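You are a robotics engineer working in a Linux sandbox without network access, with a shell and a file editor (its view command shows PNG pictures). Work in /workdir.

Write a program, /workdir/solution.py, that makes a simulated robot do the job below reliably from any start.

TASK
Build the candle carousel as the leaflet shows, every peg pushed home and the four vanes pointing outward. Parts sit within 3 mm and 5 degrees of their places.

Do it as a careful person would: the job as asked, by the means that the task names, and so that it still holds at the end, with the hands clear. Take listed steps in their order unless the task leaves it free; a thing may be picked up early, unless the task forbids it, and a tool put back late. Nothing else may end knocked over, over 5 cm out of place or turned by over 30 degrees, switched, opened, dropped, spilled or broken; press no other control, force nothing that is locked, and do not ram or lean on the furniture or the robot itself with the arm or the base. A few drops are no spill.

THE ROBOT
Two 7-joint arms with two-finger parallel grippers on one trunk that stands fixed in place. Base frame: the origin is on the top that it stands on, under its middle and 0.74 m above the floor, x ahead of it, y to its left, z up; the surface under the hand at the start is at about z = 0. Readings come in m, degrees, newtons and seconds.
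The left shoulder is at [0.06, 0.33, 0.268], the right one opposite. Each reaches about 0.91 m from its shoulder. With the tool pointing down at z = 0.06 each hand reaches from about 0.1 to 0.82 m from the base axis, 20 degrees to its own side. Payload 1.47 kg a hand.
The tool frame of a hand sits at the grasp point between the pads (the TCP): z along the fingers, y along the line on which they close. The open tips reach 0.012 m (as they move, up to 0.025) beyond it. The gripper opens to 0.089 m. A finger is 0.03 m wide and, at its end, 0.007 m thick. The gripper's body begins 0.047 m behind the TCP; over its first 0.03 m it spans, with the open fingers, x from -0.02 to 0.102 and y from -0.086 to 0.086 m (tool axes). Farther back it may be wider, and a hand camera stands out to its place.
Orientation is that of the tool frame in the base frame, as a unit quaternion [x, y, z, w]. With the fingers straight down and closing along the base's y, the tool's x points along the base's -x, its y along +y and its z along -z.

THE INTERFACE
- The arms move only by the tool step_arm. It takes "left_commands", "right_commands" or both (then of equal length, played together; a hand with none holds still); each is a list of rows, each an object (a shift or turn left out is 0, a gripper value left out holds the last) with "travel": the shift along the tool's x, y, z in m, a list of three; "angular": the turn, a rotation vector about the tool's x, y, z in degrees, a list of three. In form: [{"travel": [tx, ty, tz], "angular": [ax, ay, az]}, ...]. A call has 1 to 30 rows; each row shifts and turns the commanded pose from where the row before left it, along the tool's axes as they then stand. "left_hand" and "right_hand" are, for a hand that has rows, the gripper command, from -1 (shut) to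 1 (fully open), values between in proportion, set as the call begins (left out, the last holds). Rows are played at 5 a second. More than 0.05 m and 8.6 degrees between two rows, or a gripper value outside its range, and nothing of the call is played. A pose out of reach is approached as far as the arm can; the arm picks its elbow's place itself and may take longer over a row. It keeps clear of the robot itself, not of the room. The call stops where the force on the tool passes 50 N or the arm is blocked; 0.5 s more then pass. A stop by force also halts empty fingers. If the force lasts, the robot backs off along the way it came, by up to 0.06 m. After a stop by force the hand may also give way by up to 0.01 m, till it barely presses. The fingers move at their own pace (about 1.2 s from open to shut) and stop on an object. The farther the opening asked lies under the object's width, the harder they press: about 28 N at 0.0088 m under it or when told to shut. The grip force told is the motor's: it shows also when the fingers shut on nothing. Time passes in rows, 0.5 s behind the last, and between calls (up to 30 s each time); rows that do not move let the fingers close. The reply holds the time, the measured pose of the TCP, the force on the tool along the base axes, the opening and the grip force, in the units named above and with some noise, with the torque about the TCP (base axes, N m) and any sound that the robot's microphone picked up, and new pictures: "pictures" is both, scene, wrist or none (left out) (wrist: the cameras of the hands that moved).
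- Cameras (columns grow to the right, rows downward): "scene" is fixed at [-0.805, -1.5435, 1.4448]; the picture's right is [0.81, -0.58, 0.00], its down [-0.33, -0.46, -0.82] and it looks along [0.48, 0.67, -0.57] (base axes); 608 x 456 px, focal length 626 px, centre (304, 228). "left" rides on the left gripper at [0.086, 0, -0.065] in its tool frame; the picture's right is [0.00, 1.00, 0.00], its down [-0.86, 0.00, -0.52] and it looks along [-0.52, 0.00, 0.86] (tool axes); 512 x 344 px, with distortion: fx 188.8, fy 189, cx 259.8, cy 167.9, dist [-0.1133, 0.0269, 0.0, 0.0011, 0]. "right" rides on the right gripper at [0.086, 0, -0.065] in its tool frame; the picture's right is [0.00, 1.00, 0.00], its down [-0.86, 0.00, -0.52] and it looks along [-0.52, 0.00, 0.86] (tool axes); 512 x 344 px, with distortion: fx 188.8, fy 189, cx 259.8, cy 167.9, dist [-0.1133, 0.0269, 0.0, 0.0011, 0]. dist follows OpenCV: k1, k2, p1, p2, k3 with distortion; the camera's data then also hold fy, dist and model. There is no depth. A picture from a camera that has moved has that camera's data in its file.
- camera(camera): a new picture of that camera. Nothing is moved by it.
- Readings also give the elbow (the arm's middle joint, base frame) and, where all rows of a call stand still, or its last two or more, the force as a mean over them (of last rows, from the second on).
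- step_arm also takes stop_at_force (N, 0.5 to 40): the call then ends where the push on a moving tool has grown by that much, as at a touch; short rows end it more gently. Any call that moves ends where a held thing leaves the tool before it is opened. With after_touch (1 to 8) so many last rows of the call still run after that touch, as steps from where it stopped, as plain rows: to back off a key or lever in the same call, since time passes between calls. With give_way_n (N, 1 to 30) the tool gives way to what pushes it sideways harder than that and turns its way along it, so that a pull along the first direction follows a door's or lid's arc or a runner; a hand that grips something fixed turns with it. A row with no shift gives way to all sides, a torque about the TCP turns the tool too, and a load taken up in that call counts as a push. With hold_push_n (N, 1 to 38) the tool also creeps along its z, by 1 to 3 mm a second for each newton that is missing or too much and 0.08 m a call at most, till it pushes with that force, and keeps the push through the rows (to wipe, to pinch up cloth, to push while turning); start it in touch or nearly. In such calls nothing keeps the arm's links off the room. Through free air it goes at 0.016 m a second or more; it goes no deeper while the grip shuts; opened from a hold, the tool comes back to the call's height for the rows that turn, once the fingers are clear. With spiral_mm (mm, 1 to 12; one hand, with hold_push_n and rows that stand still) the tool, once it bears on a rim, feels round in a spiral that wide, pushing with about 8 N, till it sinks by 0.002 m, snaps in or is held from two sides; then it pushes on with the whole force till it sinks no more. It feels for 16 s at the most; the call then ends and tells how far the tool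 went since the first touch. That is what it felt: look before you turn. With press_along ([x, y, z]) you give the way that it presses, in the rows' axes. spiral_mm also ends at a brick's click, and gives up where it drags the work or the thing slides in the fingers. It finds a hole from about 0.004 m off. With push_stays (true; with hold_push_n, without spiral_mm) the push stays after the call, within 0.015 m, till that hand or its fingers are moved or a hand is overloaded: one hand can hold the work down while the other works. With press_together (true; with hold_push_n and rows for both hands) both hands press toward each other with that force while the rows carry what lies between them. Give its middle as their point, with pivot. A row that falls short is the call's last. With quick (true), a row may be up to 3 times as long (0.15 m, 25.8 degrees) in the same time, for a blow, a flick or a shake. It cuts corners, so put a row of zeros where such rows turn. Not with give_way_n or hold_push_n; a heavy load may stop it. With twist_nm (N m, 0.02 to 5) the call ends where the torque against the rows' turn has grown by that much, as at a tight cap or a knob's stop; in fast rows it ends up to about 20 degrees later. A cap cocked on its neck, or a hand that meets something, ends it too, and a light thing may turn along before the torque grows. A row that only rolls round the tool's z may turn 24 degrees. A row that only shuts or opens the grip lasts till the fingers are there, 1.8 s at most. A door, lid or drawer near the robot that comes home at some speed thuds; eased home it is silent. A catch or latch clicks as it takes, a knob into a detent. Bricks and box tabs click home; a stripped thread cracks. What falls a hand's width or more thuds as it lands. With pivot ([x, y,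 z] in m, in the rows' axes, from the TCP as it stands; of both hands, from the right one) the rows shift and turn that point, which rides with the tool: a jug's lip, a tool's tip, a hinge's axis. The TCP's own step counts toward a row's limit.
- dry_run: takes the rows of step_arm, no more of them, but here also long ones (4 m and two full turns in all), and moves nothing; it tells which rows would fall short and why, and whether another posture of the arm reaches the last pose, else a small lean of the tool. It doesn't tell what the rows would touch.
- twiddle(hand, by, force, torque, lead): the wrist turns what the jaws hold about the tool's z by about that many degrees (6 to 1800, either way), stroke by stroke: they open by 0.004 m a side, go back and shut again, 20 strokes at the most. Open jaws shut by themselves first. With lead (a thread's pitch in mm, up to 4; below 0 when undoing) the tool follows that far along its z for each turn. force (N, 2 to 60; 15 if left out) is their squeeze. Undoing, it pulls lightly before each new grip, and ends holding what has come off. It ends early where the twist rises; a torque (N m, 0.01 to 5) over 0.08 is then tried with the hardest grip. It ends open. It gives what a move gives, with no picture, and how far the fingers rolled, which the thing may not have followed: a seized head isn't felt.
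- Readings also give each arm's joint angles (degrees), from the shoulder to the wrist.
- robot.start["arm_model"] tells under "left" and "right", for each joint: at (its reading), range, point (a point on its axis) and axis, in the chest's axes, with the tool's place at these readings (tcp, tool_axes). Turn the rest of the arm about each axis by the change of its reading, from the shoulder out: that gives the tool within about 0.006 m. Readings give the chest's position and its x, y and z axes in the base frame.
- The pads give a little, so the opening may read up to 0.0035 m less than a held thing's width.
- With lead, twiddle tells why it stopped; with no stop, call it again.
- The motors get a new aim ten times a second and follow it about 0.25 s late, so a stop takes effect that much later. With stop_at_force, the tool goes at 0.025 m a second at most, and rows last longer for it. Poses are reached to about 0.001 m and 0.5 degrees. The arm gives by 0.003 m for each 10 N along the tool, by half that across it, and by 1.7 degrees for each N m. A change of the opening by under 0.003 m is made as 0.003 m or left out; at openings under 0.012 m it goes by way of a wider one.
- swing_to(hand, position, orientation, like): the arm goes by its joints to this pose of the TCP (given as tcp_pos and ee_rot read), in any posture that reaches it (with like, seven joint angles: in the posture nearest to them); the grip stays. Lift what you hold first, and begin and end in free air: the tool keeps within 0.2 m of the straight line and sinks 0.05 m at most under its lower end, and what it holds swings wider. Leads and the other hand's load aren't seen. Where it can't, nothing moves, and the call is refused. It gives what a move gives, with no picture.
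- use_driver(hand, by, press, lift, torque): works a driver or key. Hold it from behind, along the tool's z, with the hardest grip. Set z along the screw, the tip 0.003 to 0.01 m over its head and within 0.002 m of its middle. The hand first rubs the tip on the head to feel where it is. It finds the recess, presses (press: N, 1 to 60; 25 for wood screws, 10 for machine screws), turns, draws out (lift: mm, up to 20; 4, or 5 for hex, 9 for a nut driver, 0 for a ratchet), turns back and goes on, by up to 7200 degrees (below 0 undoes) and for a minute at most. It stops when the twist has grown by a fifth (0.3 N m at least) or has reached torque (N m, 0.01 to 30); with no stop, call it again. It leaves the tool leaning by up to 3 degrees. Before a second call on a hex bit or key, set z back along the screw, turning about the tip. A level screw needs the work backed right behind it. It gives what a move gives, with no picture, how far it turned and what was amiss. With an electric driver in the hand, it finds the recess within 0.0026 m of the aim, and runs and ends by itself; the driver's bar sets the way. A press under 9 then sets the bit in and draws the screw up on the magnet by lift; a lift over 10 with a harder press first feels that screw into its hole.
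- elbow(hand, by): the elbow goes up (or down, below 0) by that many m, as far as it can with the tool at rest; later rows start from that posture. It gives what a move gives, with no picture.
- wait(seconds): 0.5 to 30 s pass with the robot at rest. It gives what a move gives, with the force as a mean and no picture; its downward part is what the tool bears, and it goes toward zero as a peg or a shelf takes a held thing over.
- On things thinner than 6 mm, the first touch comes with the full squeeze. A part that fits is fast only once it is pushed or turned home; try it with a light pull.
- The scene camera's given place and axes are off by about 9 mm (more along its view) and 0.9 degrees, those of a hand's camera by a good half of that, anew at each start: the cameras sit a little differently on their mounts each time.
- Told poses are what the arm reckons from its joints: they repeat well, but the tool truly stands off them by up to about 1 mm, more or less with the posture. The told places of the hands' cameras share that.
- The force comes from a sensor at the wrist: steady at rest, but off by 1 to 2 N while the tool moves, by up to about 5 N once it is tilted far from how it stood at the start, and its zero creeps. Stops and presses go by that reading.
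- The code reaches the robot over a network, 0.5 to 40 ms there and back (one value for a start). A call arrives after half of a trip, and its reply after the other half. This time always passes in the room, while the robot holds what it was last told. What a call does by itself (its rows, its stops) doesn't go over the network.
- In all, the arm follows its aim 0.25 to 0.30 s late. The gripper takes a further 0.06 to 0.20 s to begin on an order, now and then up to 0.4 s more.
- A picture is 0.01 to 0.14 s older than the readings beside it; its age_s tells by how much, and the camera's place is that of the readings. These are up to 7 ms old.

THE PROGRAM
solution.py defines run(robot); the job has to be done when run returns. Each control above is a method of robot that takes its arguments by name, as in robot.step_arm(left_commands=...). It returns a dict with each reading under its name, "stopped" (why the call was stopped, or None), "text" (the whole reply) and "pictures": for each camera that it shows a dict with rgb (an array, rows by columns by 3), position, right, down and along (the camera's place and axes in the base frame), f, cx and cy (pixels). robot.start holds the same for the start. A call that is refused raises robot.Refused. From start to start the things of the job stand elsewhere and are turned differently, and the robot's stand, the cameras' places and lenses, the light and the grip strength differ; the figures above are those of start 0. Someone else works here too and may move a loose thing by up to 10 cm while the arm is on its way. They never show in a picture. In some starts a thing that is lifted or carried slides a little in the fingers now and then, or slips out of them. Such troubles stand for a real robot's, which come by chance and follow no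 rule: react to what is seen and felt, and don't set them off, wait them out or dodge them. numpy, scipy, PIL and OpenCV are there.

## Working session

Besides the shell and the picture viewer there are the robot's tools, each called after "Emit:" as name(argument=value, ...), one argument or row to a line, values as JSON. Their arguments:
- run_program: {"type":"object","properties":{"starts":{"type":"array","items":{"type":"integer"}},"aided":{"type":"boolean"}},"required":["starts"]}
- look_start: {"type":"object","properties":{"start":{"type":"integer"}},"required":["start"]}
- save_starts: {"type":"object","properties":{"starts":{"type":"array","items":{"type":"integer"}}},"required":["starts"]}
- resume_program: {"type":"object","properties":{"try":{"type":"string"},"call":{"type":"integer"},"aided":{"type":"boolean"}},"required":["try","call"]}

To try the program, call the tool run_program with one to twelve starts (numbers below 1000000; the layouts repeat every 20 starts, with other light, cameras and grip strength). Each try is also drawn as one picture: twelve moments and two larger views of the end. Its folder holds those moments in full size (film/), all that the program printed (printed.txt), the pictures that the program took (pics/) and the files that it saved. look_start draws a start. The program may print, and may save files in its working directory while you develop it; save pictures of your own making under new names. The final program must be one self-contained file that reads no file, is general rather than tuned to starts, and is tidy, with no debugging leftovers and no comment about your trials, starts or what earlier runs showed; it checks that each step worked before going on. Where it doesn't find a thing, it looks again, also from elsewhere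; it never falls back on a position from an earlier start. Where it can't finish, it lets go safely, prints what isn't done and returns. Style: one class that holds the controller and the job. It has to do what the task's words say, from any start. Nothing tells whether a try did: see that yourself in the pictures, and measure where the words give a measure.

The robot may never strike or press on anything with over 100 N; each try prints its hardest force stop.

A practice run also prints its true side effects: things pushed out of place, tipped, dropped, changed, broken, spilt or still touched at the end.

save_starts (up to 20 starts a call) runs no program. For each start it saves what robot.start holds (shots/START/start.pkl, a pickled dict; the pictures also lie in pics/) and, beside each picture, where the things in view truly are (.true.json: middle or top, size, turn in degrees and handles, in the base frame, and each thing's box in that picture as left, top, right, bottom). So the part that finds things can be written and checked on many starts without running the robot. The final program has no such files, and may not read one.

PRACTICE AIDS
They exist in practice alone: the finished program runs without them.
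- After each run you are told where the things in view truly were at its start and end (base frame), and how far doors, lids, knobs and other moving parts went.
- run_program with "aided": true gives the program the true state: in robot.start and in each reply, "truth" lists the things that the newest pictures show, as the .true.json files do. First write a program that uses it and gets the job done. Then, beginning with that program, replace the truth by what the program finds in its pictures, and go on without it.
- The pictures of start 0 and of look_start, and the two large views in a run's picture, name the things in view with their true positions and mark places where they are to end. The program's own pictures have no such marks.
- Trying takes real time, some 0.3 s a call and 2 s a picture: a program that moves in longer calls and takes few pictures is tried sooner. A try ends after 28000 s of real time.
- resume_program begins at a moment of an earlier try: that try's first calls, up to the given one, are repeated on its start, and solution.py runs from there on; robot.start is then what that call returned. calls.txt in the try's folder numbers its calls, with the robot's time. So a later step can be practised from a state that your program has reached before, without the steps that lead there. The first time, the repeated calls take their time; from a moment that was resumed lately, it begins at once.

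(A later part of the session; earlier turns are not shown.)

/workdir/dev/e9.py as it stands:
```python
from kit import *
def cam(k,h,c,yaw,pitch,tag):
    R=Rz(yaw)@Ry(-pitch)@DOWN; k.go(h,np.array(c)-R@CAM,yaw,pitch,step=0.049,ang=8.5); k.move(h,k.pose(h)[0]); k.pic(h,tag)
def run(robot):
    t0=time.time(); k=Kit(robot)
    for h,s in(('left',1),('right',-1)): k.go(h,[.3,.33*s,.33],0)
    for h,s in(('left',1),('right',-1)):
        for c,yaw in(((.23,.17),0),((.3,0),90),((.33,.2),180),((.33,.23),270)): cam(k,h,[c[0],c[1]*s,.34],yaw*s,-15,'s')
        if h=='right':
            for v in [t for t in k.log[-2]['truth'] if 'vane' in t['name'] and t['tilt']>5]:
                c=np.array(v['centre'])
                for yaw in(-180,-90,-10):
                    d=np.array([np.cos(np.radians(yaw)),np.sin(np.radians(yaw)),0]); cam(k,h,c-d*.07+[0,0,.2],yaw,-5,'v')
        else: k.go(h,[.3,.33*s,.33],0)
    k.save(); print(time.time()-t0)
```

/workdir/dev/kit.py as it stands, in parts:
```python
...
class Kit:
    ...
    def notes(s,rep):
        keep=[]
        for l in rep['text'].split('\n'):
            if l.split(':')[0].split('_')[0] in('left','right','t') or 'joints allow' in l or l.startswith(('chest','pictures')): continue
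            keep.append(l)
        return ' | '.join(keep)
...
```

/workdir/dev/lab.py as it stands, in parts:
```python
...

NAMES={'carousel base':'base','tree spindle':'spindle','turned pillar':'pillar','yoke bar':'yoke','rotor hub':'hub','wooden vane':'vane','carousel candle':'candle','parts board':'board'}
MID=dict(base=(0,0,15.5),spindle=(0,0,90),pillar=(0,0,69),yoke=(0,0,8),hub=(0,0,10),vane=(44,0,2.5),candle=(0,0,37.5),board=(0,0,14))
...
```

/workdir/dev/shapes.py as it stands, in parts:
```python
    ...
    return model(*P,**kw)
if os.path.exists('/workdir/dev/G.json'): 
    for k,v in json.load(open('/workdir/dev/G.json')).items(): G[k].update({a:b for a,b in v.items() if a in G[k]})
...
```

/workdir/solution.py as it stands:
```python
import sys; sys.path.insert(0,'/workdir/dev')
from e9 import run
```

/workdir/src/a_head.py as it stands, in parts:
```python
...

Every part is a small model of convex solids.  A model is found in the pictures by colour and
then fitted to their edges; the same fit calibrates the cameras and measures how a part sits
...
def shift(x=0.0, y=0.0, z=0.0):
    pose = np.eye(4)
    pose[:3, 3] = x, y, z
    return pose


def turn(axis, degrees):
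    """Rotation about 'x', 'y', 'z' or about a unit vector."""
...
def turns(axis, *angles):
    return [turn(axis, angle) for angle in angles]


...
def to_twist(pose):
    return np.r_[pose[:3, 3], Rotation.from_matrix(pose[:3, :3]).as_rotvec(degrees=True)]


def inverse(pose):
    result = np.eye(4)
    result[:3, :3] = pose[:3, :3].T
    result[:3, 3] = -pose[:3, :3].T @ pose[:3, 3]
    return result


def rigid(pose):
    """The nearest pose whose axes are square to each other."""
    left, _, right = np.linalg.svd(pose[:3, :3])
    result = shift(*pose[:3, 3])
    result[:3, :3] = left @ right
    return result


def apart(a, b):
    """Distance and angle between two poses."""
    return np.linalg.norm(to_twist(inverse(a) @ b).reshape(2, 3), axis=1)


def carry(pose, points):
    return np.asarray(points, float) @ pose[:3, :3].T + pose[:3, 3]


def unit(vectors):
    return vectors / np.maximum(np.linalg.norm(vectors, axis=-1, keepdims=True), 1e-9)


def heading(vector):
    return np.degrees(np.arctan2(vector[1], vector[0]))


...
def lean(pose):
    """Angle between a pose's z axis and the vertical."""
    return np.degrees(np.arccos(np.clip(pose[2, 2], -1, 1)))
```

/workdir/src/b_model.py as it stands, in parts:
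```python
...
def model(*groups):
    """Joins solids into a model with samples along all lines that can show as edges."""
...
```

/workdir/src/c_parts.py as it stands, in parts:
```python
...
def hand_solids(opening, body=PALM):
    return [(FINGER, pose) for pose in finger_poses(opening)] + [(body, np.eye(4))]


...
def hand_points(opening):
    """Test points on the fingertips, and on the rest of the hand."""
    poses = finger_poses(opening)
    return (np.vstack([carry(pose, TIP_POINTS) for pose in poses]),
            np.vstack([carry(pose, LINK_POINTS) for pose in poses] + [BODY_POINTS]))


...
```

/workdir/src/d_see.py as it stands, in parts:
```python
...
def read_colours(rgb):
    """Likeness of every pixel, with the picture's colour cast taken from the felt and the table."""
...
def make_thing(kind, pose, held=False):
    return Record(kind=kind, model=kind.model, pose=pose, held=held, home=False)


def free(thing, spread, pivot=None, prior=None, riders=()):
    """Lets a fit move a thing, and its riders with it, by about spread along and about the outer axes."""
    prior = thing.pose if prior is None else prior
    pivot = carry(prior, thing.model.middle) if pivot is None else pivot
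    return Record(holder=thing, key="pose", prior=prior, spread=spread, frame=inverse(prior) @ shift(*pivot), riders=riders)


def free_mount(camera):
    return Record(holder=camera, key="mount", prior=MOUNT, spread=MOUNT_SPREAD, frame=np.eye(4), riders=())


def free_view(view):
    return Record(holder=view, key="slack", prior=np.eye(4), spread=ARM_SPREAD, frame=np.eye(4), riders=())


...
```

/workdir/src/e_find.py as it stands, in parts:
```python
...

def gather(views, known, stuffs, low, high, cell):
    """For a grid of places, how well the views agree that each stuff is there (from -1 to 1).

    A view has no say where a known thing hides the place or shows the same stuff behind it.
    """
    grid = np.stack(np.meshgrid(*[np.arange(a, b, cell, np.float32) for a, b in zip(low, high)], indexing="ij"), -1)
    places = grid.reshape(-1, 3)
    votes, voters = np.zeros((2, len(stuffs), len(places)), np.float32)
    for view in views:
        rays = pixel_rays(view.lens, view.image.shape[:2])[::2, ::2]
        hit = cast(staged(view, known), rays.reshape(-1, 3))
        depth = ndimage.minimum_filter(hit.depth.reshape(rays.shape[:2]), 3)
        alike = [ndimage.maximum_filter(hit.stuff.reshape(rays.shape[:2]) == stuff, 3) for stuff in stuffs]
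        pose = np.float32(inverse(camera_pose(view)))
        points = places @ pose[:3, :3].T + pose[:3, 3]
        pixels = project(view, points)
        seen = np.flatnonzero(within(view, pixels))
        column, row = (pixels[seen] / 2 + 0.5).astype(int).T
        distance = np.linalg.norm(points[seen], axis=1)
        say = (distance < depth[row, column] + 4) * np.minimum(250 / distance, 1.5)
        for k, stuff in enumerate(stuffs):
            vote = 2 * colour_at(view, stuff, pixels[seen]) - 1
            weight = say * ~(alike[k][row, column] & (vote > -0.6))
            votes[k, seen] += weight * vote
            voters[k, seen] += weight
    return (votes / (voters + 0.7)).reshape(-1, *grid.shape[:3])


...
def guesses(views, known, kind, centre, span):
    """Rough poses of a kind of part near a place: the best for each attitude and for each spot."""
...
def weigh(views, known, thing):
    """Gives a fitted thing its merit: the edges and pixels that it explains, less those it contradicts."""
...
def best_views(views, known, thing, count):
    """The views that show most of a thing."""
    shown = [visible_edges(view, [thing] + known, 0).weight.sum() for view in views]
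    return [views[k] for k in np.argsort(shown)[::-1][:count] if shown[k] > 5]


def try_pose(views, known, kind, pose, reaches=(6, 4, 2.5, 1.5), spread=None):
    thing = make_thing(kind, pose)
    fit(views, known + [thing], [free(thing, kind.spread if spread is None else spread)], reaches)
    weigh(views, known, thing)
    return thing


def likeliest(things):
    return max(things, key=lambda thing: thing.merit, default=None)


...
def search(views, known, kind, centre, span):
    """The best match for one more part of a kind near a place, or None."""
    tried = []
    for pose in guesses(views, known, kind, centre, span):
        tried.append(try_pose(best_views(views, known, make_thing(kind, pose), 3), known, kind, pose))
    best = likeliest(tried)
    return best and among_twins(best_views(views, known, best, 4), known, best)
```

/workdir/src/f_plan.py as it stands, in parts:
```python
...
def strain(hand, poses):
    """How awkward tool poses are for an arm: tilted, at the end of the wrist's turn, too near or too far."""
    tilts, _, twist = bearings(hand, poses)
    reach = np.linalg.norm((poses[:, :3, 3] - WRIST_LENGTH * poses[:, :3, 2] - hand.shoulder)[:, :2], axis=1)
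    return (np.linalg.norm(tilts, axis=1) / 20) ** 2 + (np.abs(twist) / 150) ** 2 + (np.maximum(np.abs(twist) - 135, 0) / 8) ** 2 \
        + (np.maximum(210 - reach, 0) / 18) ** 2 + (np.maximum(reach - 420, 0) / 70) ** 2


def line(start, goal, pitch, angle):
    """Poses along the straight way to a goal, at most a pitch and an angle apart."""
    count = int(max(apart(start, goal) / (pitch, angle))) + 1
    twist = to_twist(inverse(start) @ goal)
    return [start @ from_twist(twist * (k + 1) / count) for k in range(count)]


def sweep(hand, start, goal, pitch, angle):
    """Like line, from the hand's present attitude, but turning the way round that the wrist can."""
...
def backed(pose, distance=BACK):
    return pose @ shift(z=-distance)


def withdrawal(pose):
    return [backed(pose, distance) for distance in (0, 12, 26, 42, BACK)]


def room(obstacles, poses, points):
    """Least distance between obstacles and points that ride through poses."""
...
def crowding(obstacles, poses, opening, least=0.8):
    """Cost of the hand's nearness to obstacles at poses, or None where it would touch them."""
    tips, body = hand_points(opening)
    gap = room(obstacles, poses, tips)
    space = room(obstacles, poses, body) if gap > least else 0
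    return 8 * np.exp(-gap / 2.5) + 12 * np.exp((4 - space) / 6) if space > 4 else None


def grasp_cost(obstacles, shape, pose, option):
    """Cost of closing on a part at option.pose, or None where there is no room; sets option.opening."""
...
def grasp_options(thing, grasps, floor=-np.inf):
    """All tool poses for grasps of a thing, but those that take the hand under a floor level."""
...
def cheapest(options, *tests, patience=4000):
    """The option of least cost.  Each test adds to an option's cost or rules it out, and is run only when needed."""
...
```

```bash
cd /workdir && cat > src/g_job.py <<'EOF'


# ------------------------------------------------------------------ the job

Setback = RuntimeError
MOST_SETBACKS = 25
# Camera places (x, y to the hand's own side) and yaws from which the whole board is seen.
SURVEY = [(230, 170, 0), (300, 0, 90), (330, 200, 180), (330, 230, 270)]
SECOND_SURVEY = [(200, 60, 45), (300, 150, 135), (380, 100, 215), (230, 260, 290)]


class CarouselBuilder:
    """Controls the two arms and builds the carousel."""

    def __init__(self, robot):
        self.robot = robot
        self.hands = [Record(name=name, side=side, shoulder=np.array([60, 330 * side, 268]), mount=MOUNT,
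                             offset=np.eye(4), load=None, grasp=None, calibrated=False)
                      for name, side in (("left", 1), ("right", -1))]
        self.things = []
        self.surveys = self.setbacks = 0
        self.random = np.random.default_rng(0)
        self.note(robot.start)

    # -------------------------------------------------------------- moving

    def note(self, reply):
        for hand in self.hands:
            if hand.name + "_tcp_pos" in reply:
                hand.told = shift(*1000 * np.array(reply[hand.name + "_tcp_pos"]))
                hand.told[:3, :3] = Rotation.from_quat(reply[hand.name + "_ee_rot"]).as_matrix()
                hand.pose = hand.told @ hand.offset
                hand.force = np.array(reply[hand.name + "_ft_force"], float)
                hand.opening = 1000 * reply[hand.name + "_gripper_width"]
                hand.roll = reply[hand.name + "_joint angles"][6]

    def other(self, hand):
        return self.hands[hand is self.hands[0]]

    @staticmethod
    def rows(hand, poses):
        told = [hand.told] + [pose @ inverse(hand.offset) for pose in poses]
        twists = [to_twist(inverse(a) @ b) for a, b in zip(told, told[1:])]
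        return [{"travel": (twist[:3] / 1000).tolist(), "angular": twist[3:].tolist()} for twist in twists]

    def play(self, hand, poses, rest=1, **options):
        """Takes the tool through poses and lets it rest for some rows."""
        rows = self.rows(hand, poses) + [{"travel": [0, 0, 0]}] * rest
        for first in range(0, len(rows), 30):
            reply = self.robot.step_arm(**{hand.name + "_commands": rows[first:first + 30]}, **options)
            self.note(reply)
            if reply["stopped"]:
                raise Setback(f"the {hand.name} hand was stopped: {reply['stopped']}")
        if hand.load and hand.opening < hand.grasp.width / 2 - 1:
            raise Setback(f"the {hand.load.kind.name} has left the fingers")
        return reply

    def follow(self, hand, poses, **options):
        self.play(hand, poses, **options)
        if (apart(hand.pose, poses[-1]) > (8, 4)).any():
            raise Setback(f"the {hand.name} hand fell short of its aim")

    def glide(self, hand, goal, pitch=20, **options):
        self.follow(hand, line(hand.pose, goal, pitch, 6), **options)

    def settle(self, hand, goal):
        """Brings the tool to a pose as exactly as the arm can."""
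        for _ in range(4):
            if (apart(hand.pose, goal) < (0.25, 0.15)).all():
                break
            self.glide(hand, goal, 10, rest=2)

    def grip(self, hand, opening):
        self.play(hand, [], **{hand.name + "_hand": float(np.clip(2 * opening / WIDE_OPEN - 1, -1, 1))})

    def other_hand_things(self, hand):
        """The other hand and its load, as things that stand in the room."""
        other = self.other(hand)
        solids = hand_solids(other.opening, BODY) + ([(other.load.model, other.load.pose)] if other.load else [])
        return [Record(model=shape, pose=other.pose @ pose, held=False) for shape, pose in solids]

    def obstacles(self, hand=None, but=None):
        """What a hand has to keep clear of; without a hand, what stands on the table."""
        things = self.things + (self.other_hand_things(hand) if hand else [])
        return [(STAND, np.eye(4))] + [(BEYOND, board.pose) for board in self.all("board")] + \
               [(thing.model, thing.pose) for thing in things if thing is not but]

    def route(self, hand, goal, obstacles, opening, load=None):
        """Legs up, across and down to a goal, at the lowest height that clears everything; or None."""
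        points = np.vstack(hand_points(round(opening)) + ((carry(load.pose, load.model.points[::4]),) if load else ()))
        for height in np.arange(max(hand.pose[2, 3], goal[2, 3], 0 if load else 250), 480, 25):
            start, end = (shift(z=height - pose[2, 3]) @ pose for pose in (hand.pose, goal))
            if room(obstacles, [start] + sweep(hand, start, end, 20, 10), points) > 18:
                return (start, end, goal) if room(obstacles, line(end, goal, 15, 10), points) > 0.8 else None
        return None

    def reaches(self, hand, corners, *more):
        """Whether the arm can follow a route and go on through more poses."""
        if corners is None:
            return False
        poses = [corners[0], *sweep(hand, *corners[:2], 200, 35), corners[2], *more]
        return "every row is in reach" in self.robot.dry_run(**{hand.name + "_commands": self.rows(hand, poses)})["text"]

    def travel(self, hand, goal):
        corners = self.route(hand, goal, self.obstacles(hand), hand.opening, hand.load)
        if corners is None:
            raise Setback(f"the {hand.name} hand has no free way")
        start, end, goal = corners
        if apart(hand.pose, start)[0] > 3:
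            self.glide(hand, start, 30)
        self.follow(hand, sweep(hand, hand.pose, end, 36 if hand.load else 46, 8))
        if apart(hand.pose, goal)[0] > 1:
            self.glide(hand, goal, 30)

    def park(self, hand):
        goal = shift(230, 440 * hand.side, 390) @ turn("z", 130 * hand.side) @ DOWN
        if apart(hand.pose, goal)[0] > 20:
            self.travel(hand, goal)

    # -------------------------------------------------------------- looking

    def look(self, hand):
        """A picture from a hand's camera.  Its told place also tells the tool's pose better than the joints do."""
        picture = self.play(hand, [], pictures="wrist")["pictures"][hand.name]
        camera = shift(*1000 * np.array(picture["position"]))
        camera[:3, :3] = np.array([picture["right"], picture["down"], picture["along"]]).T
        hand.pose = rigid(camera) @ inverse(MOUNT)
        hand.offset = inverse(hand.told) @ hand.pose
        rgb = np.asarray(picture["rgb"])
        return Record(image=np.float32(rgb) / 255, looks=read_colours(rgb), tool=hand.pose, slack=np.eye(4), camera=hand,
                      lens=(picture["f"], picture["fy"], picture["cx"], picture["cy"], *picture["dist"]), opening=hand.opening)

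    def look_open(self, hand):
        """A picture with the fingers out of the way, where there is room for that."""
        if crowding(self.obstacles(hand), [hand.pose], WIDE_OPEN, 6) is not None:
            self.grip(hand, WIDE_OPEN)
        return self.look(hand)

    def all(self, name):
        return [thing for thing in self.things if thing.kind.name == name]

    def survey(self):
        """Looks over the whole board with the free hands and brings every thing's pose up to date."""
        views = []
        for hand in self.hands:
            if not hand.load:
                self.park(self.other(hand))
                for x, y, yaw in (SURVEY, SECOND_SURVEY)[self.surveys % 2]:
                    camera = shift(x, y * hand.side, 355) @ turn("z", yaw * hand.side) @ turn("y", 15) @ DOWN
                    self.travel(hand, camera @ shift(*-MOUNT[:3, 3]))
                    views.append(self.look_open(hand) if hand.opening < 80 else self.look(hand))
        self.surveys += 1
        self.find_board_and_base(views)
        self.find_parts(views)

    def find_board_and_base(self, views):
        """Finds the two large things and calibrates the cameras on them."""
        parts = [thing for thing in self.things if thing.kind.name in ORDER]
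        mounts = [free_mount(hand) for hand in self.hands if not hand.calibrated]
        kind = KINDS["board"]
        for pose in [board.pose for board in self.all("board")] + guesses(views, [], kind, (320, 0), 130)[:3]:
            board = make_thing(kind, pose)
            for slot in mounts:
                slot.holder.mount = MOUNT
            fit(views, [board] + parts, [free(board, kind.spread)] + mounts, (14, 10, 7, 5, 3, 2) if mounts else (7, 4, 2))
            if board.score > 0.5:
                break
        else:
            raise Setback("the board is not in sight")
        former, kind = self.all("base"), KINDS["base"]
        base = former and try_pose(views, [board] + parts, kind, former[0].pose)
        if not convincing(base):
            base = search(views, [board], kind, board.pose[:3, 3], np.array([200, 350]))
        if not convincing(base):
            raise Setback("the base is not in sight")
        if former:
            base.pose = min((base.pose @ half for half in turns("z", 0, 180)), key=lambda pose: apart(pose, former[0].pose)[1])
        for part in parts:
            if part.home:
                part.pose = base.pose @ inverse(former[0].pose) @ part.pose
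        self.things = [board, base] + parts
        fit(views, self.things, [free(board, board.kind.spread), free(base, kind.spread, riders=self.mounted())]
            + mounts + [free_view(view) for view in views], (3, 2, 1.5))
        base.surveyed = base.pose
        for hand in self.hands:
            hand.calibrated = True

    def find_parts(self, views):
        """Keeps the parts that are where they were, and looks for the rest: in their seats and racks, then everywhere."""
        for thing in self.things[2:]:
            others = [other for other in self.things if other is not thing]
            some = best_views(views, others, thing, 4)
            again = try_pose(some, others, thing.kind, thing.pose, (4, 2.5, 1.5), NEAR)
            if convincing(again):
                thing.pose = again.pose
            elif again.shown > 25 or not thing.home:
                self.things = others
        board = self.things[0]
        for kind in (KINDS[name] for name in ("candle", "vane", "spindle", "pillar")):
            for pose in [board.pose @ rack for rack in kind.racks] + [seat.pose for seat in self.free_seats(kind)]:
                if self.missing(kind):
                    some = best_views(views, self.things, make_thing(kind, pose), 4)
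                    self.admit(try_pose(some, self.things, kind, pose, (3, 2, 1.5), (1, 1, 1, 2, 2, 3)))
        for kind in (KINDS[name] for name in ("hub", "yoke", "spindle", "vane", "pillar", "candle")):
            while self.missing(kind) and self.admit(search(
                    views, self.things, kind, board.pose[:3, 3] - (80, 0, 0), np.array([240, 420]))):
                pass
        for thing in self.things[2:]:
            thing.home = self.is_seated(thing)

    def missing(self, kind):
        held = [hand for hand in self.hands if hand.load and hand.load.kind is kind]
        return len(self.all(kind.name)) + len(held) < kind.count

    def admit(self, thing):
        """Adds a find to the things if the pictures bear it out and nothing else is in its place."""
        if not convincing(thing):
            return False
        middle = carry(thing.pose, thing.model.middle)
        if any(np.linalg.norm(carry(twin.pose, twin.model.middle) - middle) < 6 for twin in self.all(thing.kind.name)):
            return False
        self.things.append(thing)
        return True

    def sight_load(self, hand, view):
        """Measures how a part sits in the fingers."""
        load = hand.load
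        site, tries = carry(load.pose, hand.site), []
        for slide, swing in ((0, 0), (0, -12), (0, 12), (8, 0), (-8, 0), (0, -28), (0, 28), (16, 0)):
            trial = make_thing(load.kind, shift(*site + slide * Z) @ turn("y", swing) @ shift(*-site) @ load.pose, True)
            fit([view], self.things + [trial], [free(trial, (3, 0.7, 3, 1.5, 8, 1.5), site)], (10, 6, 4, 2.5, 1.5))
            weigh([view], self.things, trial)
            tries.append(trial)
            if trial.score > 0.65 and trial.colour > 0.7:
                break
        if not convincing(likeliest(tries)):
            raise Setback(f"the {load.kind.name} is not seen in the fingers")
        load.pose = likeliest(tries).pose

    def sight_carousel(self, view, extra=()):
        """Measures where the base and what is mounted on it stand for one picture."""
        base, scene = self.things[1], self.things + list(extra)
        fit([view], scene, [free(base, (4, 4, 1.5, 0.3, 0.3, 2), prior=base.surveyed, riders=self.mounted())], (6, 4, 2.5, 1.5))
        if base.shown > 60 and base.score < 0.4:
            raise Setback("the base is not where it was")
        for thing in self.mounted():
            if thing.kind.name in ("spindle", "hub"):
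                self.sight_seated(view, scene, thing)

    def sight_seated(self, view, scene, thing):
        seat = self.nearest_seat(thing.kind, thing.pose)
        fit([view], scene, [free(thing, thing.kind.play, seat.foot, seat.pose)], (8, 5, 3, 2, 1.5))

    # -------------------------------------------------------------- seats

    def mounted(self):
        return [thing for thing in self.things if thing.home]

    def seats(self, kind):
        """A kind's seats: on the base, or on the mounted hub for vanes."""
        parents = [hub for hub in self.all("hub") if hub.home] if kind.name == "vane" else self.all("base")
        return [Record(pose=parent.pose @ seat, foot=carry(parent.pose, seat[:3, 3])) for parent in parents for seat in kind.seats]

    def free_seats(self, kind):
        taken = [self.nearest_seat(kind, thing.pose) for thing in self.all(kind.name) if thing.home]
        return [seat for seat in self.seats(kind) if all(np.linalg.norm(seat.foot - other.foot) > 1 for other in taken)]

    def nearest_seat(self, kind, pose):
        options = [Record(pose=seat.pose @ symmetry, foot=seat.foot) for seat in self.seats(kind) for symmetry in kind.symmetries]
        return min(options, key=lambda seat: np.linalg.norm((seat.pose - pose) * (30, 30, 30, 1)), default=None)

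    def is_seated(self, thing):
        seat = self.nearest_seat(thing.kind, thing.pose)
        if seat is None:
            return False
        error = to_twist(shift(*-seat.foot) @ thing.pose @ inverse(seat.pose) @ shift(*seat.foot))
        return np.hypot(*error[:2]) < 3 and abs(error[2]) < 2.5 and lean(inverse(seat.pose) @ thing.pose) < 8

    def undone(self):
        """The steps that are still open, in the leaflet's order."""
        return [name for name in ORDER if sum(thing.home for thing in self.all(name)) < KINDS[name].count]

    # -------------------------------------------------------------- planning

    def whim(self):
        """A little chance in the costs after setbacks, so that a new try differs from the last."""
        return self.random.random() * min(self.setbacks, 6)

    def plan_seating(self, hand, load, grasp, but=None):
        """The best tool pose for setting a held part into a free seat, or None."""
        kind, obstacles, options = load.kind, self.obstacles(but=but), []
        if not grasp.final:
            return None
        for seat in self.free_seats(kind):
            outward = (seat.foot - self.things[1].pose[:3, 3]) * (1, 1, 0) * (kind.name != "vane")
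            poses = seat.pose @ kind.symmetries @ inverse(load.pose)
            costs = strain(hand, poses) - 3 * poses[:, :3, 0] @ outward / max(np.linalg.norm(outward), 20)
            options += [Record(pose=pose, cost=cost + self.whim()) for pose, cost in zip(poses, costs) if pose[2, 2] < -0.15]

        def has_room(option):
            hover = shift(z=kind.entry + kind.hover) @ option.pose
            way = withdrawal(option.pose) + line(option.pose, hover, 15, 10) + [hover @ shift(y=kind.aside)]
            return crowding(obstacles, way, grasp.width + 8, -1.5)

        def in_reach(option):
            hover = shift(z=kind.entry + kind.hover) @ option.pose
            corners = self.route(hand, hover @ shift(y=kind.aside), obstacles, grasp.width, load)
            return 0 if self.reaches(hand, corners, hover, option.pose, backed(option.pose)) else None

        return cheapest(options, has_room, in_reach, patience=250)

    def plan_taking_over(self, load, grasp):
        """The best final grasp for the other hand on a held part, with its pose in the giver's frame; or None."""
        giver = hand_solids(grasp.width + 8, BODY)
        options = [Record(grasp=other, pose=pose, cost=other.cost + (lean(other.pose @ DOWN) / 20) ** 2
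                          + (max(lean(pose) - 90, 0) / 30) ** 2 + self.whim())
                   for other, poses in grasp_options(load, [other for other in load.kind.grasps if other.final])
                   for pose in poses if lean(pose) > 60]
        return cheapest(options, lambda option: grasp_cost(giver, load.model, load.pose, option), patience=40)

    def plan_pick(self, kind):
        """The best hand, loose part and grasp for the next step."""
        options, onward = [], {}
        for thing in self.all(kind.name):
            floor = carry(thing.pose, thing.model.points)[:, 2].min()
            for grasp, poses in () if thing.home else grasp_options(thing, kind.grasps, floor):
                poses = poses[poses[:, 2, 2] < -0.35]
                later = (lean(grasp.pose @ DOWN) / 20) ** 2 if grasp.final else 20
                for hand in self.hands if len(poses) else ():
                    options += [Record(hand=hand, thing=thing, grasp=grasp, pose=pose, later=later,
                                       cost=grasp.cost + later + cost + self.whim())
                                for pose, cost in zip(poses, strain(hand, poses))]

        def has_room(option):
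            return grasp_cost(self.obstacles(but=option.thing), kind.model, option.thing.pose, option)

        def leads_on(option):
            key = option.hand.name, id(option.grasp)
            if key not in onward:
                load = make_thing(kind, inverse(option.grasp.pose), True)
                seating = self.plan_seating(option.hand, load, option.grasp, option.thing)
                taking = seating is None and self.plan_taking_over(load, option.grasp)
                onward[key] = seating.cost + 3 if seating else taking.cost + 20 if taking else None
            return onward[key] and max(onward[key] - option.later, 0)

        def in_reach(option):
            corners = self.route(option.hand, backed(option.pose), self.obstacles(), option.opening)
            return 0 if self.reaches(option.hand, corners, option.pose, shift(z=BACK) @ option.pose) else None

        return cheapest(options, has_room, leads_on, in_reach, patience=6000)

    def plan_meeting(self, giver, taking):
        """The giver's pose at which both arms can hand a part over."""
        taker, options = self.other(giver), []
        across = unit(taking.pose[:3, 2] - Z) * giver.side
        frame = np.eye(4)
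        frame[:3, 1] = across
        frame[:3, 2] = -unit(np.cross(across, np.cross(taking.pose[:3, 2] + Z + 0.01 * X, across)))
        frame[:3, 0] = np.cross(frame[:3, 1], frame[:3, 2])
        for x, height, yaw, spin in itertools.product((330, 400), (330, 390), (-25, 0, 25), range(-180, 180, 20)):
            pose = shift(x, 0, height) @ turn("z", yaw) @ turn("y", spin) @ inverse(frame)
            cost = strain(giver, pose[None])[0] + strain(taker, (pose @ taking.pose)[None])[0]
            options.append(Record(pose=pose, cost=cost + self.whim()))
        obstacles = self.obstacles()

        def has_room(option):
            poses = withdrawal(option.pose) + withdrawal(option.pose @ taking.pose)
            load = carry(giver.load.pose, giver.load.model.points[::4])
            return crowding(obstacles, poses, WIDE_OPEN, 20) if room(obstacles, [option.pose], load) > 20 else None

        def in_reach(option):
            meet = option.pose @ taking.pose
            corners = self.route(giver, option.pose, obstacles, giver.opening, giver.load)
            return 0 if self.reaches(giver, corners, backed(option.pose)) and \
                self.reaches(taker, self.route(taker, backed(meet), obstacles, taking.opening), meet) else None

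        return cheapest(options, has_room, in_reach, patience=500)

    # -------------------------------------------------------------- handling

    def take(self, hand, thing, plan, others):
        """Looks at a part from close by, closes the hand on it and checks the grip."""
        hold = inverse(thing.pose) @ plan.pose
        self.grip(hand, plan.opening)
        self.travel(hand, backed(plan.pose))
        for _ in range(3):
            view = self.look_open(hand)
            seen = try_pose([view], others, thing.kind, thing.pose, (8, 5, 3, 2, 1.5), NEAR)
            if not convincing(seen):
                raise Setback(f"the {thing.kind.name} is not where it was")
            thing.pose, before = seen.pose, plan.pose
            plan.pose = thing.pose @ hold
            if (apart(before, plan.pose) < (5, 4)).all():
                break
            self.glide(hand, backed(plan.pose))
        self.grip(hand, plan.opening)
        self.glide(hand, backed(plan.pose, 20), stop_at_force=8)
        self.settle(hand, backed(plan.pose, 20))
        self.glide(hand, plan.pose, 3, stop_at_force=6)
        self.settle(hand, plan.pose)
        self.grip(hand, 0)
        if not -4 < hand.opening - plan.grasp.width < 2.5:
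            found = hand.opening
            self.grip(hand, plan.opening)
            self.glide(hand, backed(hand.pose))
            raise Setback(f"the fingers closed to {found:.1f} mm on the {thing.kind.name}")
        hand.load, hand.grasp = make_thing(thing.kind, inverse(hold), True), plan.grasp
        hand.site = carry(inverse(hand.load.pose), carry(inverse(plan.grasp.pose), plan.grasp.site))

    def let_go(self, hand):
        """Opens the fingers a little and draws the hand back; gives the part as it was left."""
        thing = make_thing(hand.load.kind, hand.pose @ hand.load.pose)
        hand.load = None
        self.grip(hand, max(hand.grasp.width + 9, 13))
        self.glide(hand, backed(hand.pose), 8)
        return thing

    def pick(self, kind):
        plan = self.plan_pick(kind)
        if plan is None:
            raise Setback(f"no {kind.name} is in sight that a hand can take")
        hand, others = plan.hand, [thing for thing in self.things if thing is not plan.thing]
        self.park(self.other(hand))
        self.take(hand, plan.thing, plan, others)
        self.things = others
        self.glide(hand, shift(z=20 + kind.entry * plan.thing.home) @ hand.pose, 4)
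        self.glide(hand, shift(z=BACK - 20) @ hand.pose, 12)

    def hand_over(self, giver, taking):
        taker = self.other(giver)
        meeting = self.plan_meeting(giver, taking)
        if meeting is None:
            return self.set_down(giver)
        self.travel(giver, meeting.pose)
        self.sight_load(giver, self.look(giver))
        taking = self.plan_taking_over(giver.load, giver.grasp)
        if taking is None:
            return self.set_down(giver)
        taking.pose = giver.pose @ taking.pose
        thing = make_thing(giver.load.kind, giver.pose @ giver.load.pose)
        self.take(taker, thing, taking, self.things + self.other_hand_things(taker)[:-1])
        self.let_go(giver)
        self.park(giver)

    def feed(self, hand, goal, entry, radius, to_bottom):
        """Lowers the tool onto a goal, giving way to side forces and pecking round in a ring where the part bears on a rim."""
        count, height = round(6 * radius / 0.9), entry + 2
        for peck in [np.zeros(3)] + [carry(turn("z", 360 * k / count), radius * X) for k in range(count)]:
            self.settle(hand, shift(*peck + height * Z) @ goal)
            zero, push = hand.force, np.zeros(3)
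            while push[2] < (6 if height < min(entry - 3, 9) else 3) and height > (-4 if to_bottom else 0):
                give = np.clip(0.1 * push[:2], -0.5, 0.5) * (np.hypot(*push[:2]) > 1)
                self.play(hand, [shift(*give, -2) @ hand.pose], rest=2)
                push, height = hand.force - zero, hand.pose[2, 3] - goal[2, 3]
            if height < 2.5:
                self.play(hand, [shift(z=max(push[2] - 1, 0) / 3) @ hand.pose])
                return push[2] > 2 or not to_bottom
            self.play(hand, [shift(z=2.5 + push[2] / 3) @ hand.pose])
            height += 2.5
        return False

    def seat(self, hand, plan):
        """Lines a held part up with its seat by sight, lowers it in by feel and checks that it is home."""
        load, kind = hand.load, hand.load.kind
        target, lift = plan.pose @ load.pose, shift(z=kind.entry + kind.hover)
        self.travel(hand, lift @ plan.pose @ shift(y=kind.aside))
        for radius in (0.9, 1.7, 2.6):
            for _ in range(3):
                view = self.look(hand)
                self.sight_load(hand, view)
                self.sight_carousel(view, [load])
                seat = self.nearest_seat(kind, target)
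                target, goal = seat.pose, seat.pose @ inverse(load.pose)
                if (apart(hand.pose, lift @ goal @ shift(y=kind.aside)) < (3, 1.5)).all():
                    break
                self.glide(hand, lift @ goal @ shift(y=kind.aside), 10)
            stages = [(goal, kind.entry, radius, True)]
            if kind.name in ("yoke", "hub"):
                tip = carry(self.all("spindle")[0].pose, (0, 0, 180))
                threaded = shift(*(tip - seat.foot)[:2], kind.entry - 8) @ goal
                stages = [(threaded, 8, radius, False), (goal, kind.entry - 10, radius, True)]
                self.glide(hand, shift(z=8 + kind.hover) @ threaded, 10)
            if all(self.feed(hand, *stage) for stage in stages):
                break
            self.glide(hand, shift(z=(lift @ goal - hand.pose)[2, 3]) @ hand.pose, 4)
            self.glide(hand, lift @ goal @ shift(y=kind.aside), 10)
        else:
            raise Setback(f"the {kind.name} does not go into its seat")
        thing = self.let_go(hand)
        self.things.append(thing)
        view = self.look_open(hand)
        self.sight_carousel(view)
        seat = self.nearest_seat(kind, target)
        fit([view], self.things, [free(thing, (1, 1, 5, 4, 4, 10), seat.foot, seat.pose)], (8, 5, 3, 2, 1.5))
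        weigh([view], self.things[:-1], thing)
        thing.home = convincing(thing) and self.is_seated(thing)
        if not thing.home:
            raise Setback(f"the {kind.name} is not home")
        self.sight_seated(view, self.things, thing)

    def set_down(self, hand):
        """Puts a held part on a free spot of the felt."""
        load, board, obstacles, options = hand.load, self.things[0], self.obstacles(), []
        points = np.vstack(hand_points(hand.grasp.width + 9) + (carry(load.pose, load.model.points[::4]),))
        upright = turn("z", 90) @ DOWN
        for x, y, yaw in itertools.product(range(-120, 121, 30), range(-300, 301, 30), range(0, 360, 45)):
            pose = board.pose @ shift(x, y) @ turn("z", yaw) @ upright
            pose = shift(z=FELT_LEVEL + 14 - carry(pose, points)[:, 2].min()) @ pose
            options.append(Record(pose=pose, cost=strain(hand, pose[None])[0] + (x / 60) ** 2 + (y / 200) ** 2))
        plan = cheapest(options, lambda option: 0 if room(obstacles, [option.pose], points) > 13.5 else None,
                        lambda option: 0 if self.reaches(hand, self.route(hand, option.pose, obstacles, hand.opening, load)) else None)
        if plan is None:
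            raise Setback(f"there is no room to put the {load.kind.name} down")
        self.travel(hand, plan.pose)
        self.feed(hand, shift(z=-14) @ plan.pose, 8, 0, True)
        self.let_go(hand)
        raise Setback(f"the {load.kind.name} was put down to be taken anew")

    def deliver(self, hand):
        """Takes a held part one step nearer to its seat."""
        self.park(self.other(hand))
        self.sight_load(hand, self.look(hand))
        wanted = self.undone()[:1] == [hand.load.kind.name]
        seating = wanted and self.plan_seating(hand, hand.load, hand.grasp)
        if seating:
            return self.seat(hand, seating)
        taking = wanted and self.plan_taking_over(hand.load, hand.grasp)
        return self.hand_over(hand, taking) if taking else self.set_down(hand)

    def recover(self):
        """After a setback: lifts the hands clear and finds out what they still hold."""
        for hand in self.hands:
            if hand.load and hand.opening < hand.grasp.width / 2 - 1:
                hand.load = None
            if hand.pose[2, 3] < 300:
                self.play(hand, line(hand.pose, shift(z=300 - hand.pose[2, 3]) @ hand.pose, 12, 6))

    def build(self):
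        surveyed = False
        while self.setbacks < MOST_SETBACKS:
            try:
                if not surveyed:
                    self.recover()
                    self.survey()
                    if not self.undone():
                        break
                holder = next((hand for hand in self.hands if hand.load), None)
                if holder:
                    self.deliver(holder)
                else:
                    self.pick(KINDS[self.undone()[0]])
                surveyed = bool(self.undone())
            except (Setback, self.robot.Refused) as why:
                print(f"Setback: {why}.")
                self.setbacks += 1
                surveyed = False
        for hand in self.hands:
            self.park(hand)
        print("Not done: " + ", ".join(self.undone()) + "." if self.undone() else "The carousel is built.")


def run(robot):
    CarouselBuilder(robot).build()
EOF
python3 - <<'EOF'
s=open('/workdir/src/e_find.py').read()
s=s.replace('''def likeliest(''','''def convincing(thing):
    return bool(thing) and thing.score > 0.42 and thing.colour > 0.55 and thing.shown > 12


def likeliest(''').replace('''def gather(''','''NEAR = (4, 4, 1.5, 2, 2, 5)


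def gather(''')
open('/workdir/src/e_find.py','w').write(s)
EOF
cat > build.py <<'EOF'
import glob,sys
s=''.join(open(f).read() for f in sorted(glob.glob('/workdir/src/[a-g]_*.py')))
if len(sys.argv)>1:
    s+=f"\n\nHOOK={sys.argv[1]!r}\nexec(compile(open('/workdir/dev/hook.py').read(),'hook.py','exec'))\n"
open('/workdir/solution.py','w').write(s); compile(s,'solution.py','exec'); print(len(s.split('\n')),'lines')
EOF
cat > dev/hook.py <<'EOF'
import os,time,pickle,traceback,re
try:
    import threadpoolctl; threadpoolctl.threadpool_limits(1)
except Exception: pass
cv2.setNumThreads(1)
np.set_printoptions(precision=1,suppress=True,linewidth=200,floatmode='fixed')
LOG=open('log.txt','w',buffering=1); G=Record(t=0,truth={},views=[],depth=0,job=None,dry=0)
NAMES={'carousel base':'base','tree spindle':'spindle','turned pillar':'pillar','yoke bar':'yoke','rotor hub':'hub','wooden vane':'vane','carousel candle':'candle','parts board':'board'}
MID=dict(base=(0,0,15.5),spindle=(0,0,90),pillar=(0,0,69),yoke=(0,0,8),hub=(0,0,10),vane=(44,0,2.5),candle=(0,0,37.5),board=(0,0,14))
def log(*a): print('%6.1f %5.1f'%(G.t,time.process_time()),' '*G.depth,*a,file=LOG)
def versus(t,pose=None):
    pose=t.pose if pose is None else pose
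    c=carry(pose,MID[t.kind.name]); o=[x for x in G.truth or [] if NAMES.get(x['name'])==t.kind.name]
    s=f"{t.kind.name} {c.round().astype(int)} yaw {heading(pose[:3,0]):.0f} tilt {lean(pose):.1f}"
    if o:
        x=min(o,key=lambda x:np.linalg.norm(np.array(x['centre'])*1000-c)); s+=f" err {c-np.array(x['centre'])*1000} true {x.get('yaw') or 0:.0f}/{x.get('tilt') or 0:.1f}"
    return s+" sc %.2f n %.0f c %.2f"%(getattr(t,'score',-1),getattr(t,'shown',-1),getattr(t,'colour',-1))
def brief(p): 
    return f"{p[:3,3].round().astype(int)} yaw {heading(-p[:3,0]):.0f} tilt {180-lean(p):.0f}"
def snap(t): return dict(kind=t.kind.name,pose=t.pose,held=t.held,home=t.home)
def state(j): return dict(things=[snap(t) for t in j.things],surveyed=getattr(j.things[1],'surveyed',None) if j.things else None,surveys=j.surveys,hands=[dict(mount=h.mount,offset=h.offset,pose=h.pose,opening=h.opening,roll=h.roll,calibrated=h.calibrated,load=h.load and snap(h.load),site=getattr(h,'site',None),grasp=h.load and [g is h.grasp for g in h.load.kind.grasps].index(True)) for h in j.hands])
def unsnap(d):
    t=make_thing(KINDS[d['kind']],d['pose'],d['held']); t.home=d['home']; return t
def restore(j,s):
    j.things=[unsnap(d) for d in s['things']]; j.surveys=s['surveys']
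    if j.things: j.things[1].surveyed=s['surveyed']
    for h,d in zip(j.hands,s['hands']):
        h.mount,h.offset,h.calibrated,h.site=d['mount'],d['offset'],d['calibrated'],d['site']; h.pose=h.told@h.offset
        h.load=d['load'] and unsnap(d['load']); h.grasp=h.load and h.load.kind.grasps[d['grasp']]
class Spy:
    def __init__(s,r): s.r=r; s.start=r.start; s.Refused=r.Refused; s.n=0
    def __getattr__(s,name):
        def call(**kw):
            s.n+=1; rep=getattr(s.r,name)(**kw); G.t=rep.get('t',G.t); G.rep=rep
            if rep.get('truth'): G.truth=rep['truth']
            if name=='dry_run':
                G.dry+=1
                if 'every row' not in rep['text']: log('dry',rep['text'][:110].replace('\n',' '))
            else:
                o=[l for l in rep['text'].split('\n') if not(l.split(':')[0].split('_')[0] in('left','right','t','truth') or 'joints allow' in l or l.startswith(('chest','pictures','the force is')))]
                if o: log('NOTE',' | '.join(o)[:300])
            return rep
        return call
def wrapm(name,before=None,after=None):
    f=getattr(CarouselBuilder,name)
    def g(self,*a,**k):
        if before: before(self,*a,**k)
        G.depth+=1
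        try: r=f(self,*a,**k)
        except Exception as e:
            G.depth-=1
            if not getattr(e,'told',0): e.told=1; log('!!',name,repr(e))
            raise
        G.depth-=1
        if after: after(self,r,*a,**k)
        return r
    setattr(CarouselBuilder,name,g)
def after_look(j,v,h):
    p=G.rep['pictures'][h.name]; v.index=len(G.views)
    G.views.append(dict(png=cv2.imencode('.png',np.asarray(p['rgb']),[cv2.IMWRITE_PNG_COMPRESSION,1])[1],tool=v.tool,lens=v.lens,opening=v.opening,hand=j.hands.index(h) if 0 else int(h.side<0),state=state(j),truth=G.truth,call=j.robot.n)); log('look',v.index,h.name,brief(h.pose))
wrapm('look',after=after_look)
def after_survey(j,r):
    log('mounts',*[to_twist(inverse(MOUNT)@h.mount) for h in j.hands])
    for t in j.things: log('  ',versus(t),'HOME'*bool(t.home))
wrapm('survey',lambda j:log('survey'),after_survey)
def mark(j,what):
    log('==',what,'call',j.robot.n); G.marks[j.robot.n]=state(j)
G.marks={}
wrapm('pick',lambda j,k:mark(j,'pick '+k.name))
wrapm('deliver',lambda j,h:mark(j,'deliver '+h.name))
wrapm('plan_pick',after=lambda j,r,k:log('plan',r and (r.hand.name,brief(r.pose),'site',r.grasp.site.round().tolist(),'w',r.grasp.width,r.opening,'cost %.1f'%r.cost),'dry',G.dry))
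wrapm('seat',lambda j,h,p:log('seat',brief(p.pose),'cost %.1f'%p.cost),lambda j,r,h,p:log('seated',versus(j.things[-1])))
wrapm('plan_meeting',after=lambda j,r,g,t:log('meeting',r and (brief(r.pose),brief(r.pose@t.pose),'cost %.1f %.1f'%(r.cost,t.cost))))
wrapm('take',after=lambda j,r,h,t,p,o:log('took w %.1f'%h.opening,'F',h.force))
wrapm('set_down',lambda j,h:log('set_down'))
def b_load(j,h,v): G.was=h.load.pose
wrapm('sight_load',b_load,lambda j,r,h,v:log('load',versus(G.best,h.pose@h.load.pose),'moved',to_twist(shift(*-carry(G.was,h.site))@h.load.pose@inverse(G.was)@shift(*carry(G.was,h.site)))))
wrapm('sight_carousel',after=lambda j,r,*a:log('sight',' ; '.join(versus(t) for t in j.things if t.kind.name=='base' or t.home and t.kind.name in('spindle','hub'))))
def b_feed(j,h,goal,*a): G.trace=[]; G.goal=goal; G.f0=h.force
def a_feed(j,r,h,goal,*a): log('feed',r,' '.join(G.trace)); G.goal=None
G.goal=None
wrapm('feed',b_feed,a_feed)
_play=CarouselBuilder.play
def play(j,h,poses,rest=1,**k):
    r=_play(j,h,poses,rest,**k)
    if G.goal is not None:
        d=(h.pose-G.goal)[:3,3]; f=h.force-G.f0
        if np.abs(f).max()>.9: G.trace.append('(%.1f,%.1f,%.1f|%.1f,%.1f,%.1f)'%(*d,*f))
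    elif len(poses) and apart(h.pose,poses[-1])[0]>2: log('residual',apart(h.pose,poses[-1]))
    return r
CarouselBuilder.play=play
_conv=convincing
def convincing(t):
    r=_conv(t); G.best=t
    if t and hasattr(t,'kind') and not t.held and (G.depth<=2 and G.inpick or not r and t.colour>.4): log('seen' if r else 'unconvincing',versus(t))
    return r
G.inpick=0
wrapm('take',lambda j,*a:setattr(G,'inpick',1),lambda j,*a:setattr(G,'inpick',0))
def run(robot):
    global MOST_SETBACKS
    spy=Spy(robot); j=G.job=CarouselBuilder(spy); env=dict(globals(),j=j,spy=spy)
    try:
        for part in HOOK.split(';'):
            if part.startswith('most='): MOST_SETBACKS=int(part[5:])
            if part.startswith('from='):
                r,n=part[5:].split(':'); restore(j,pickle.load(open(f'/workdir/runs/{r}/views.pkl','rb'))[1][int(n)]); spy.n=int(n)
                sv=j.survey; j.survey=lambda: setattr(j,'survey',sv); rc=j.recover; j.recover=lambda: setattr(j,'recover',rc)
            if part.startswith('exec='): exec(open('/workdir/dev/'+part[5:]).read(),env)
        j.build()
    except Exception: traceback.print_exc(file=LOG); print(traceback.format_exc()[-600:])
    finally:
        log('end calls',spy.n,'views',len(G.views)); pickle.dump((G.views,G.marks),open('views.pkl','wb'))
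EOF
python3 build.py "most=2"
```

```text
1490 lines
```

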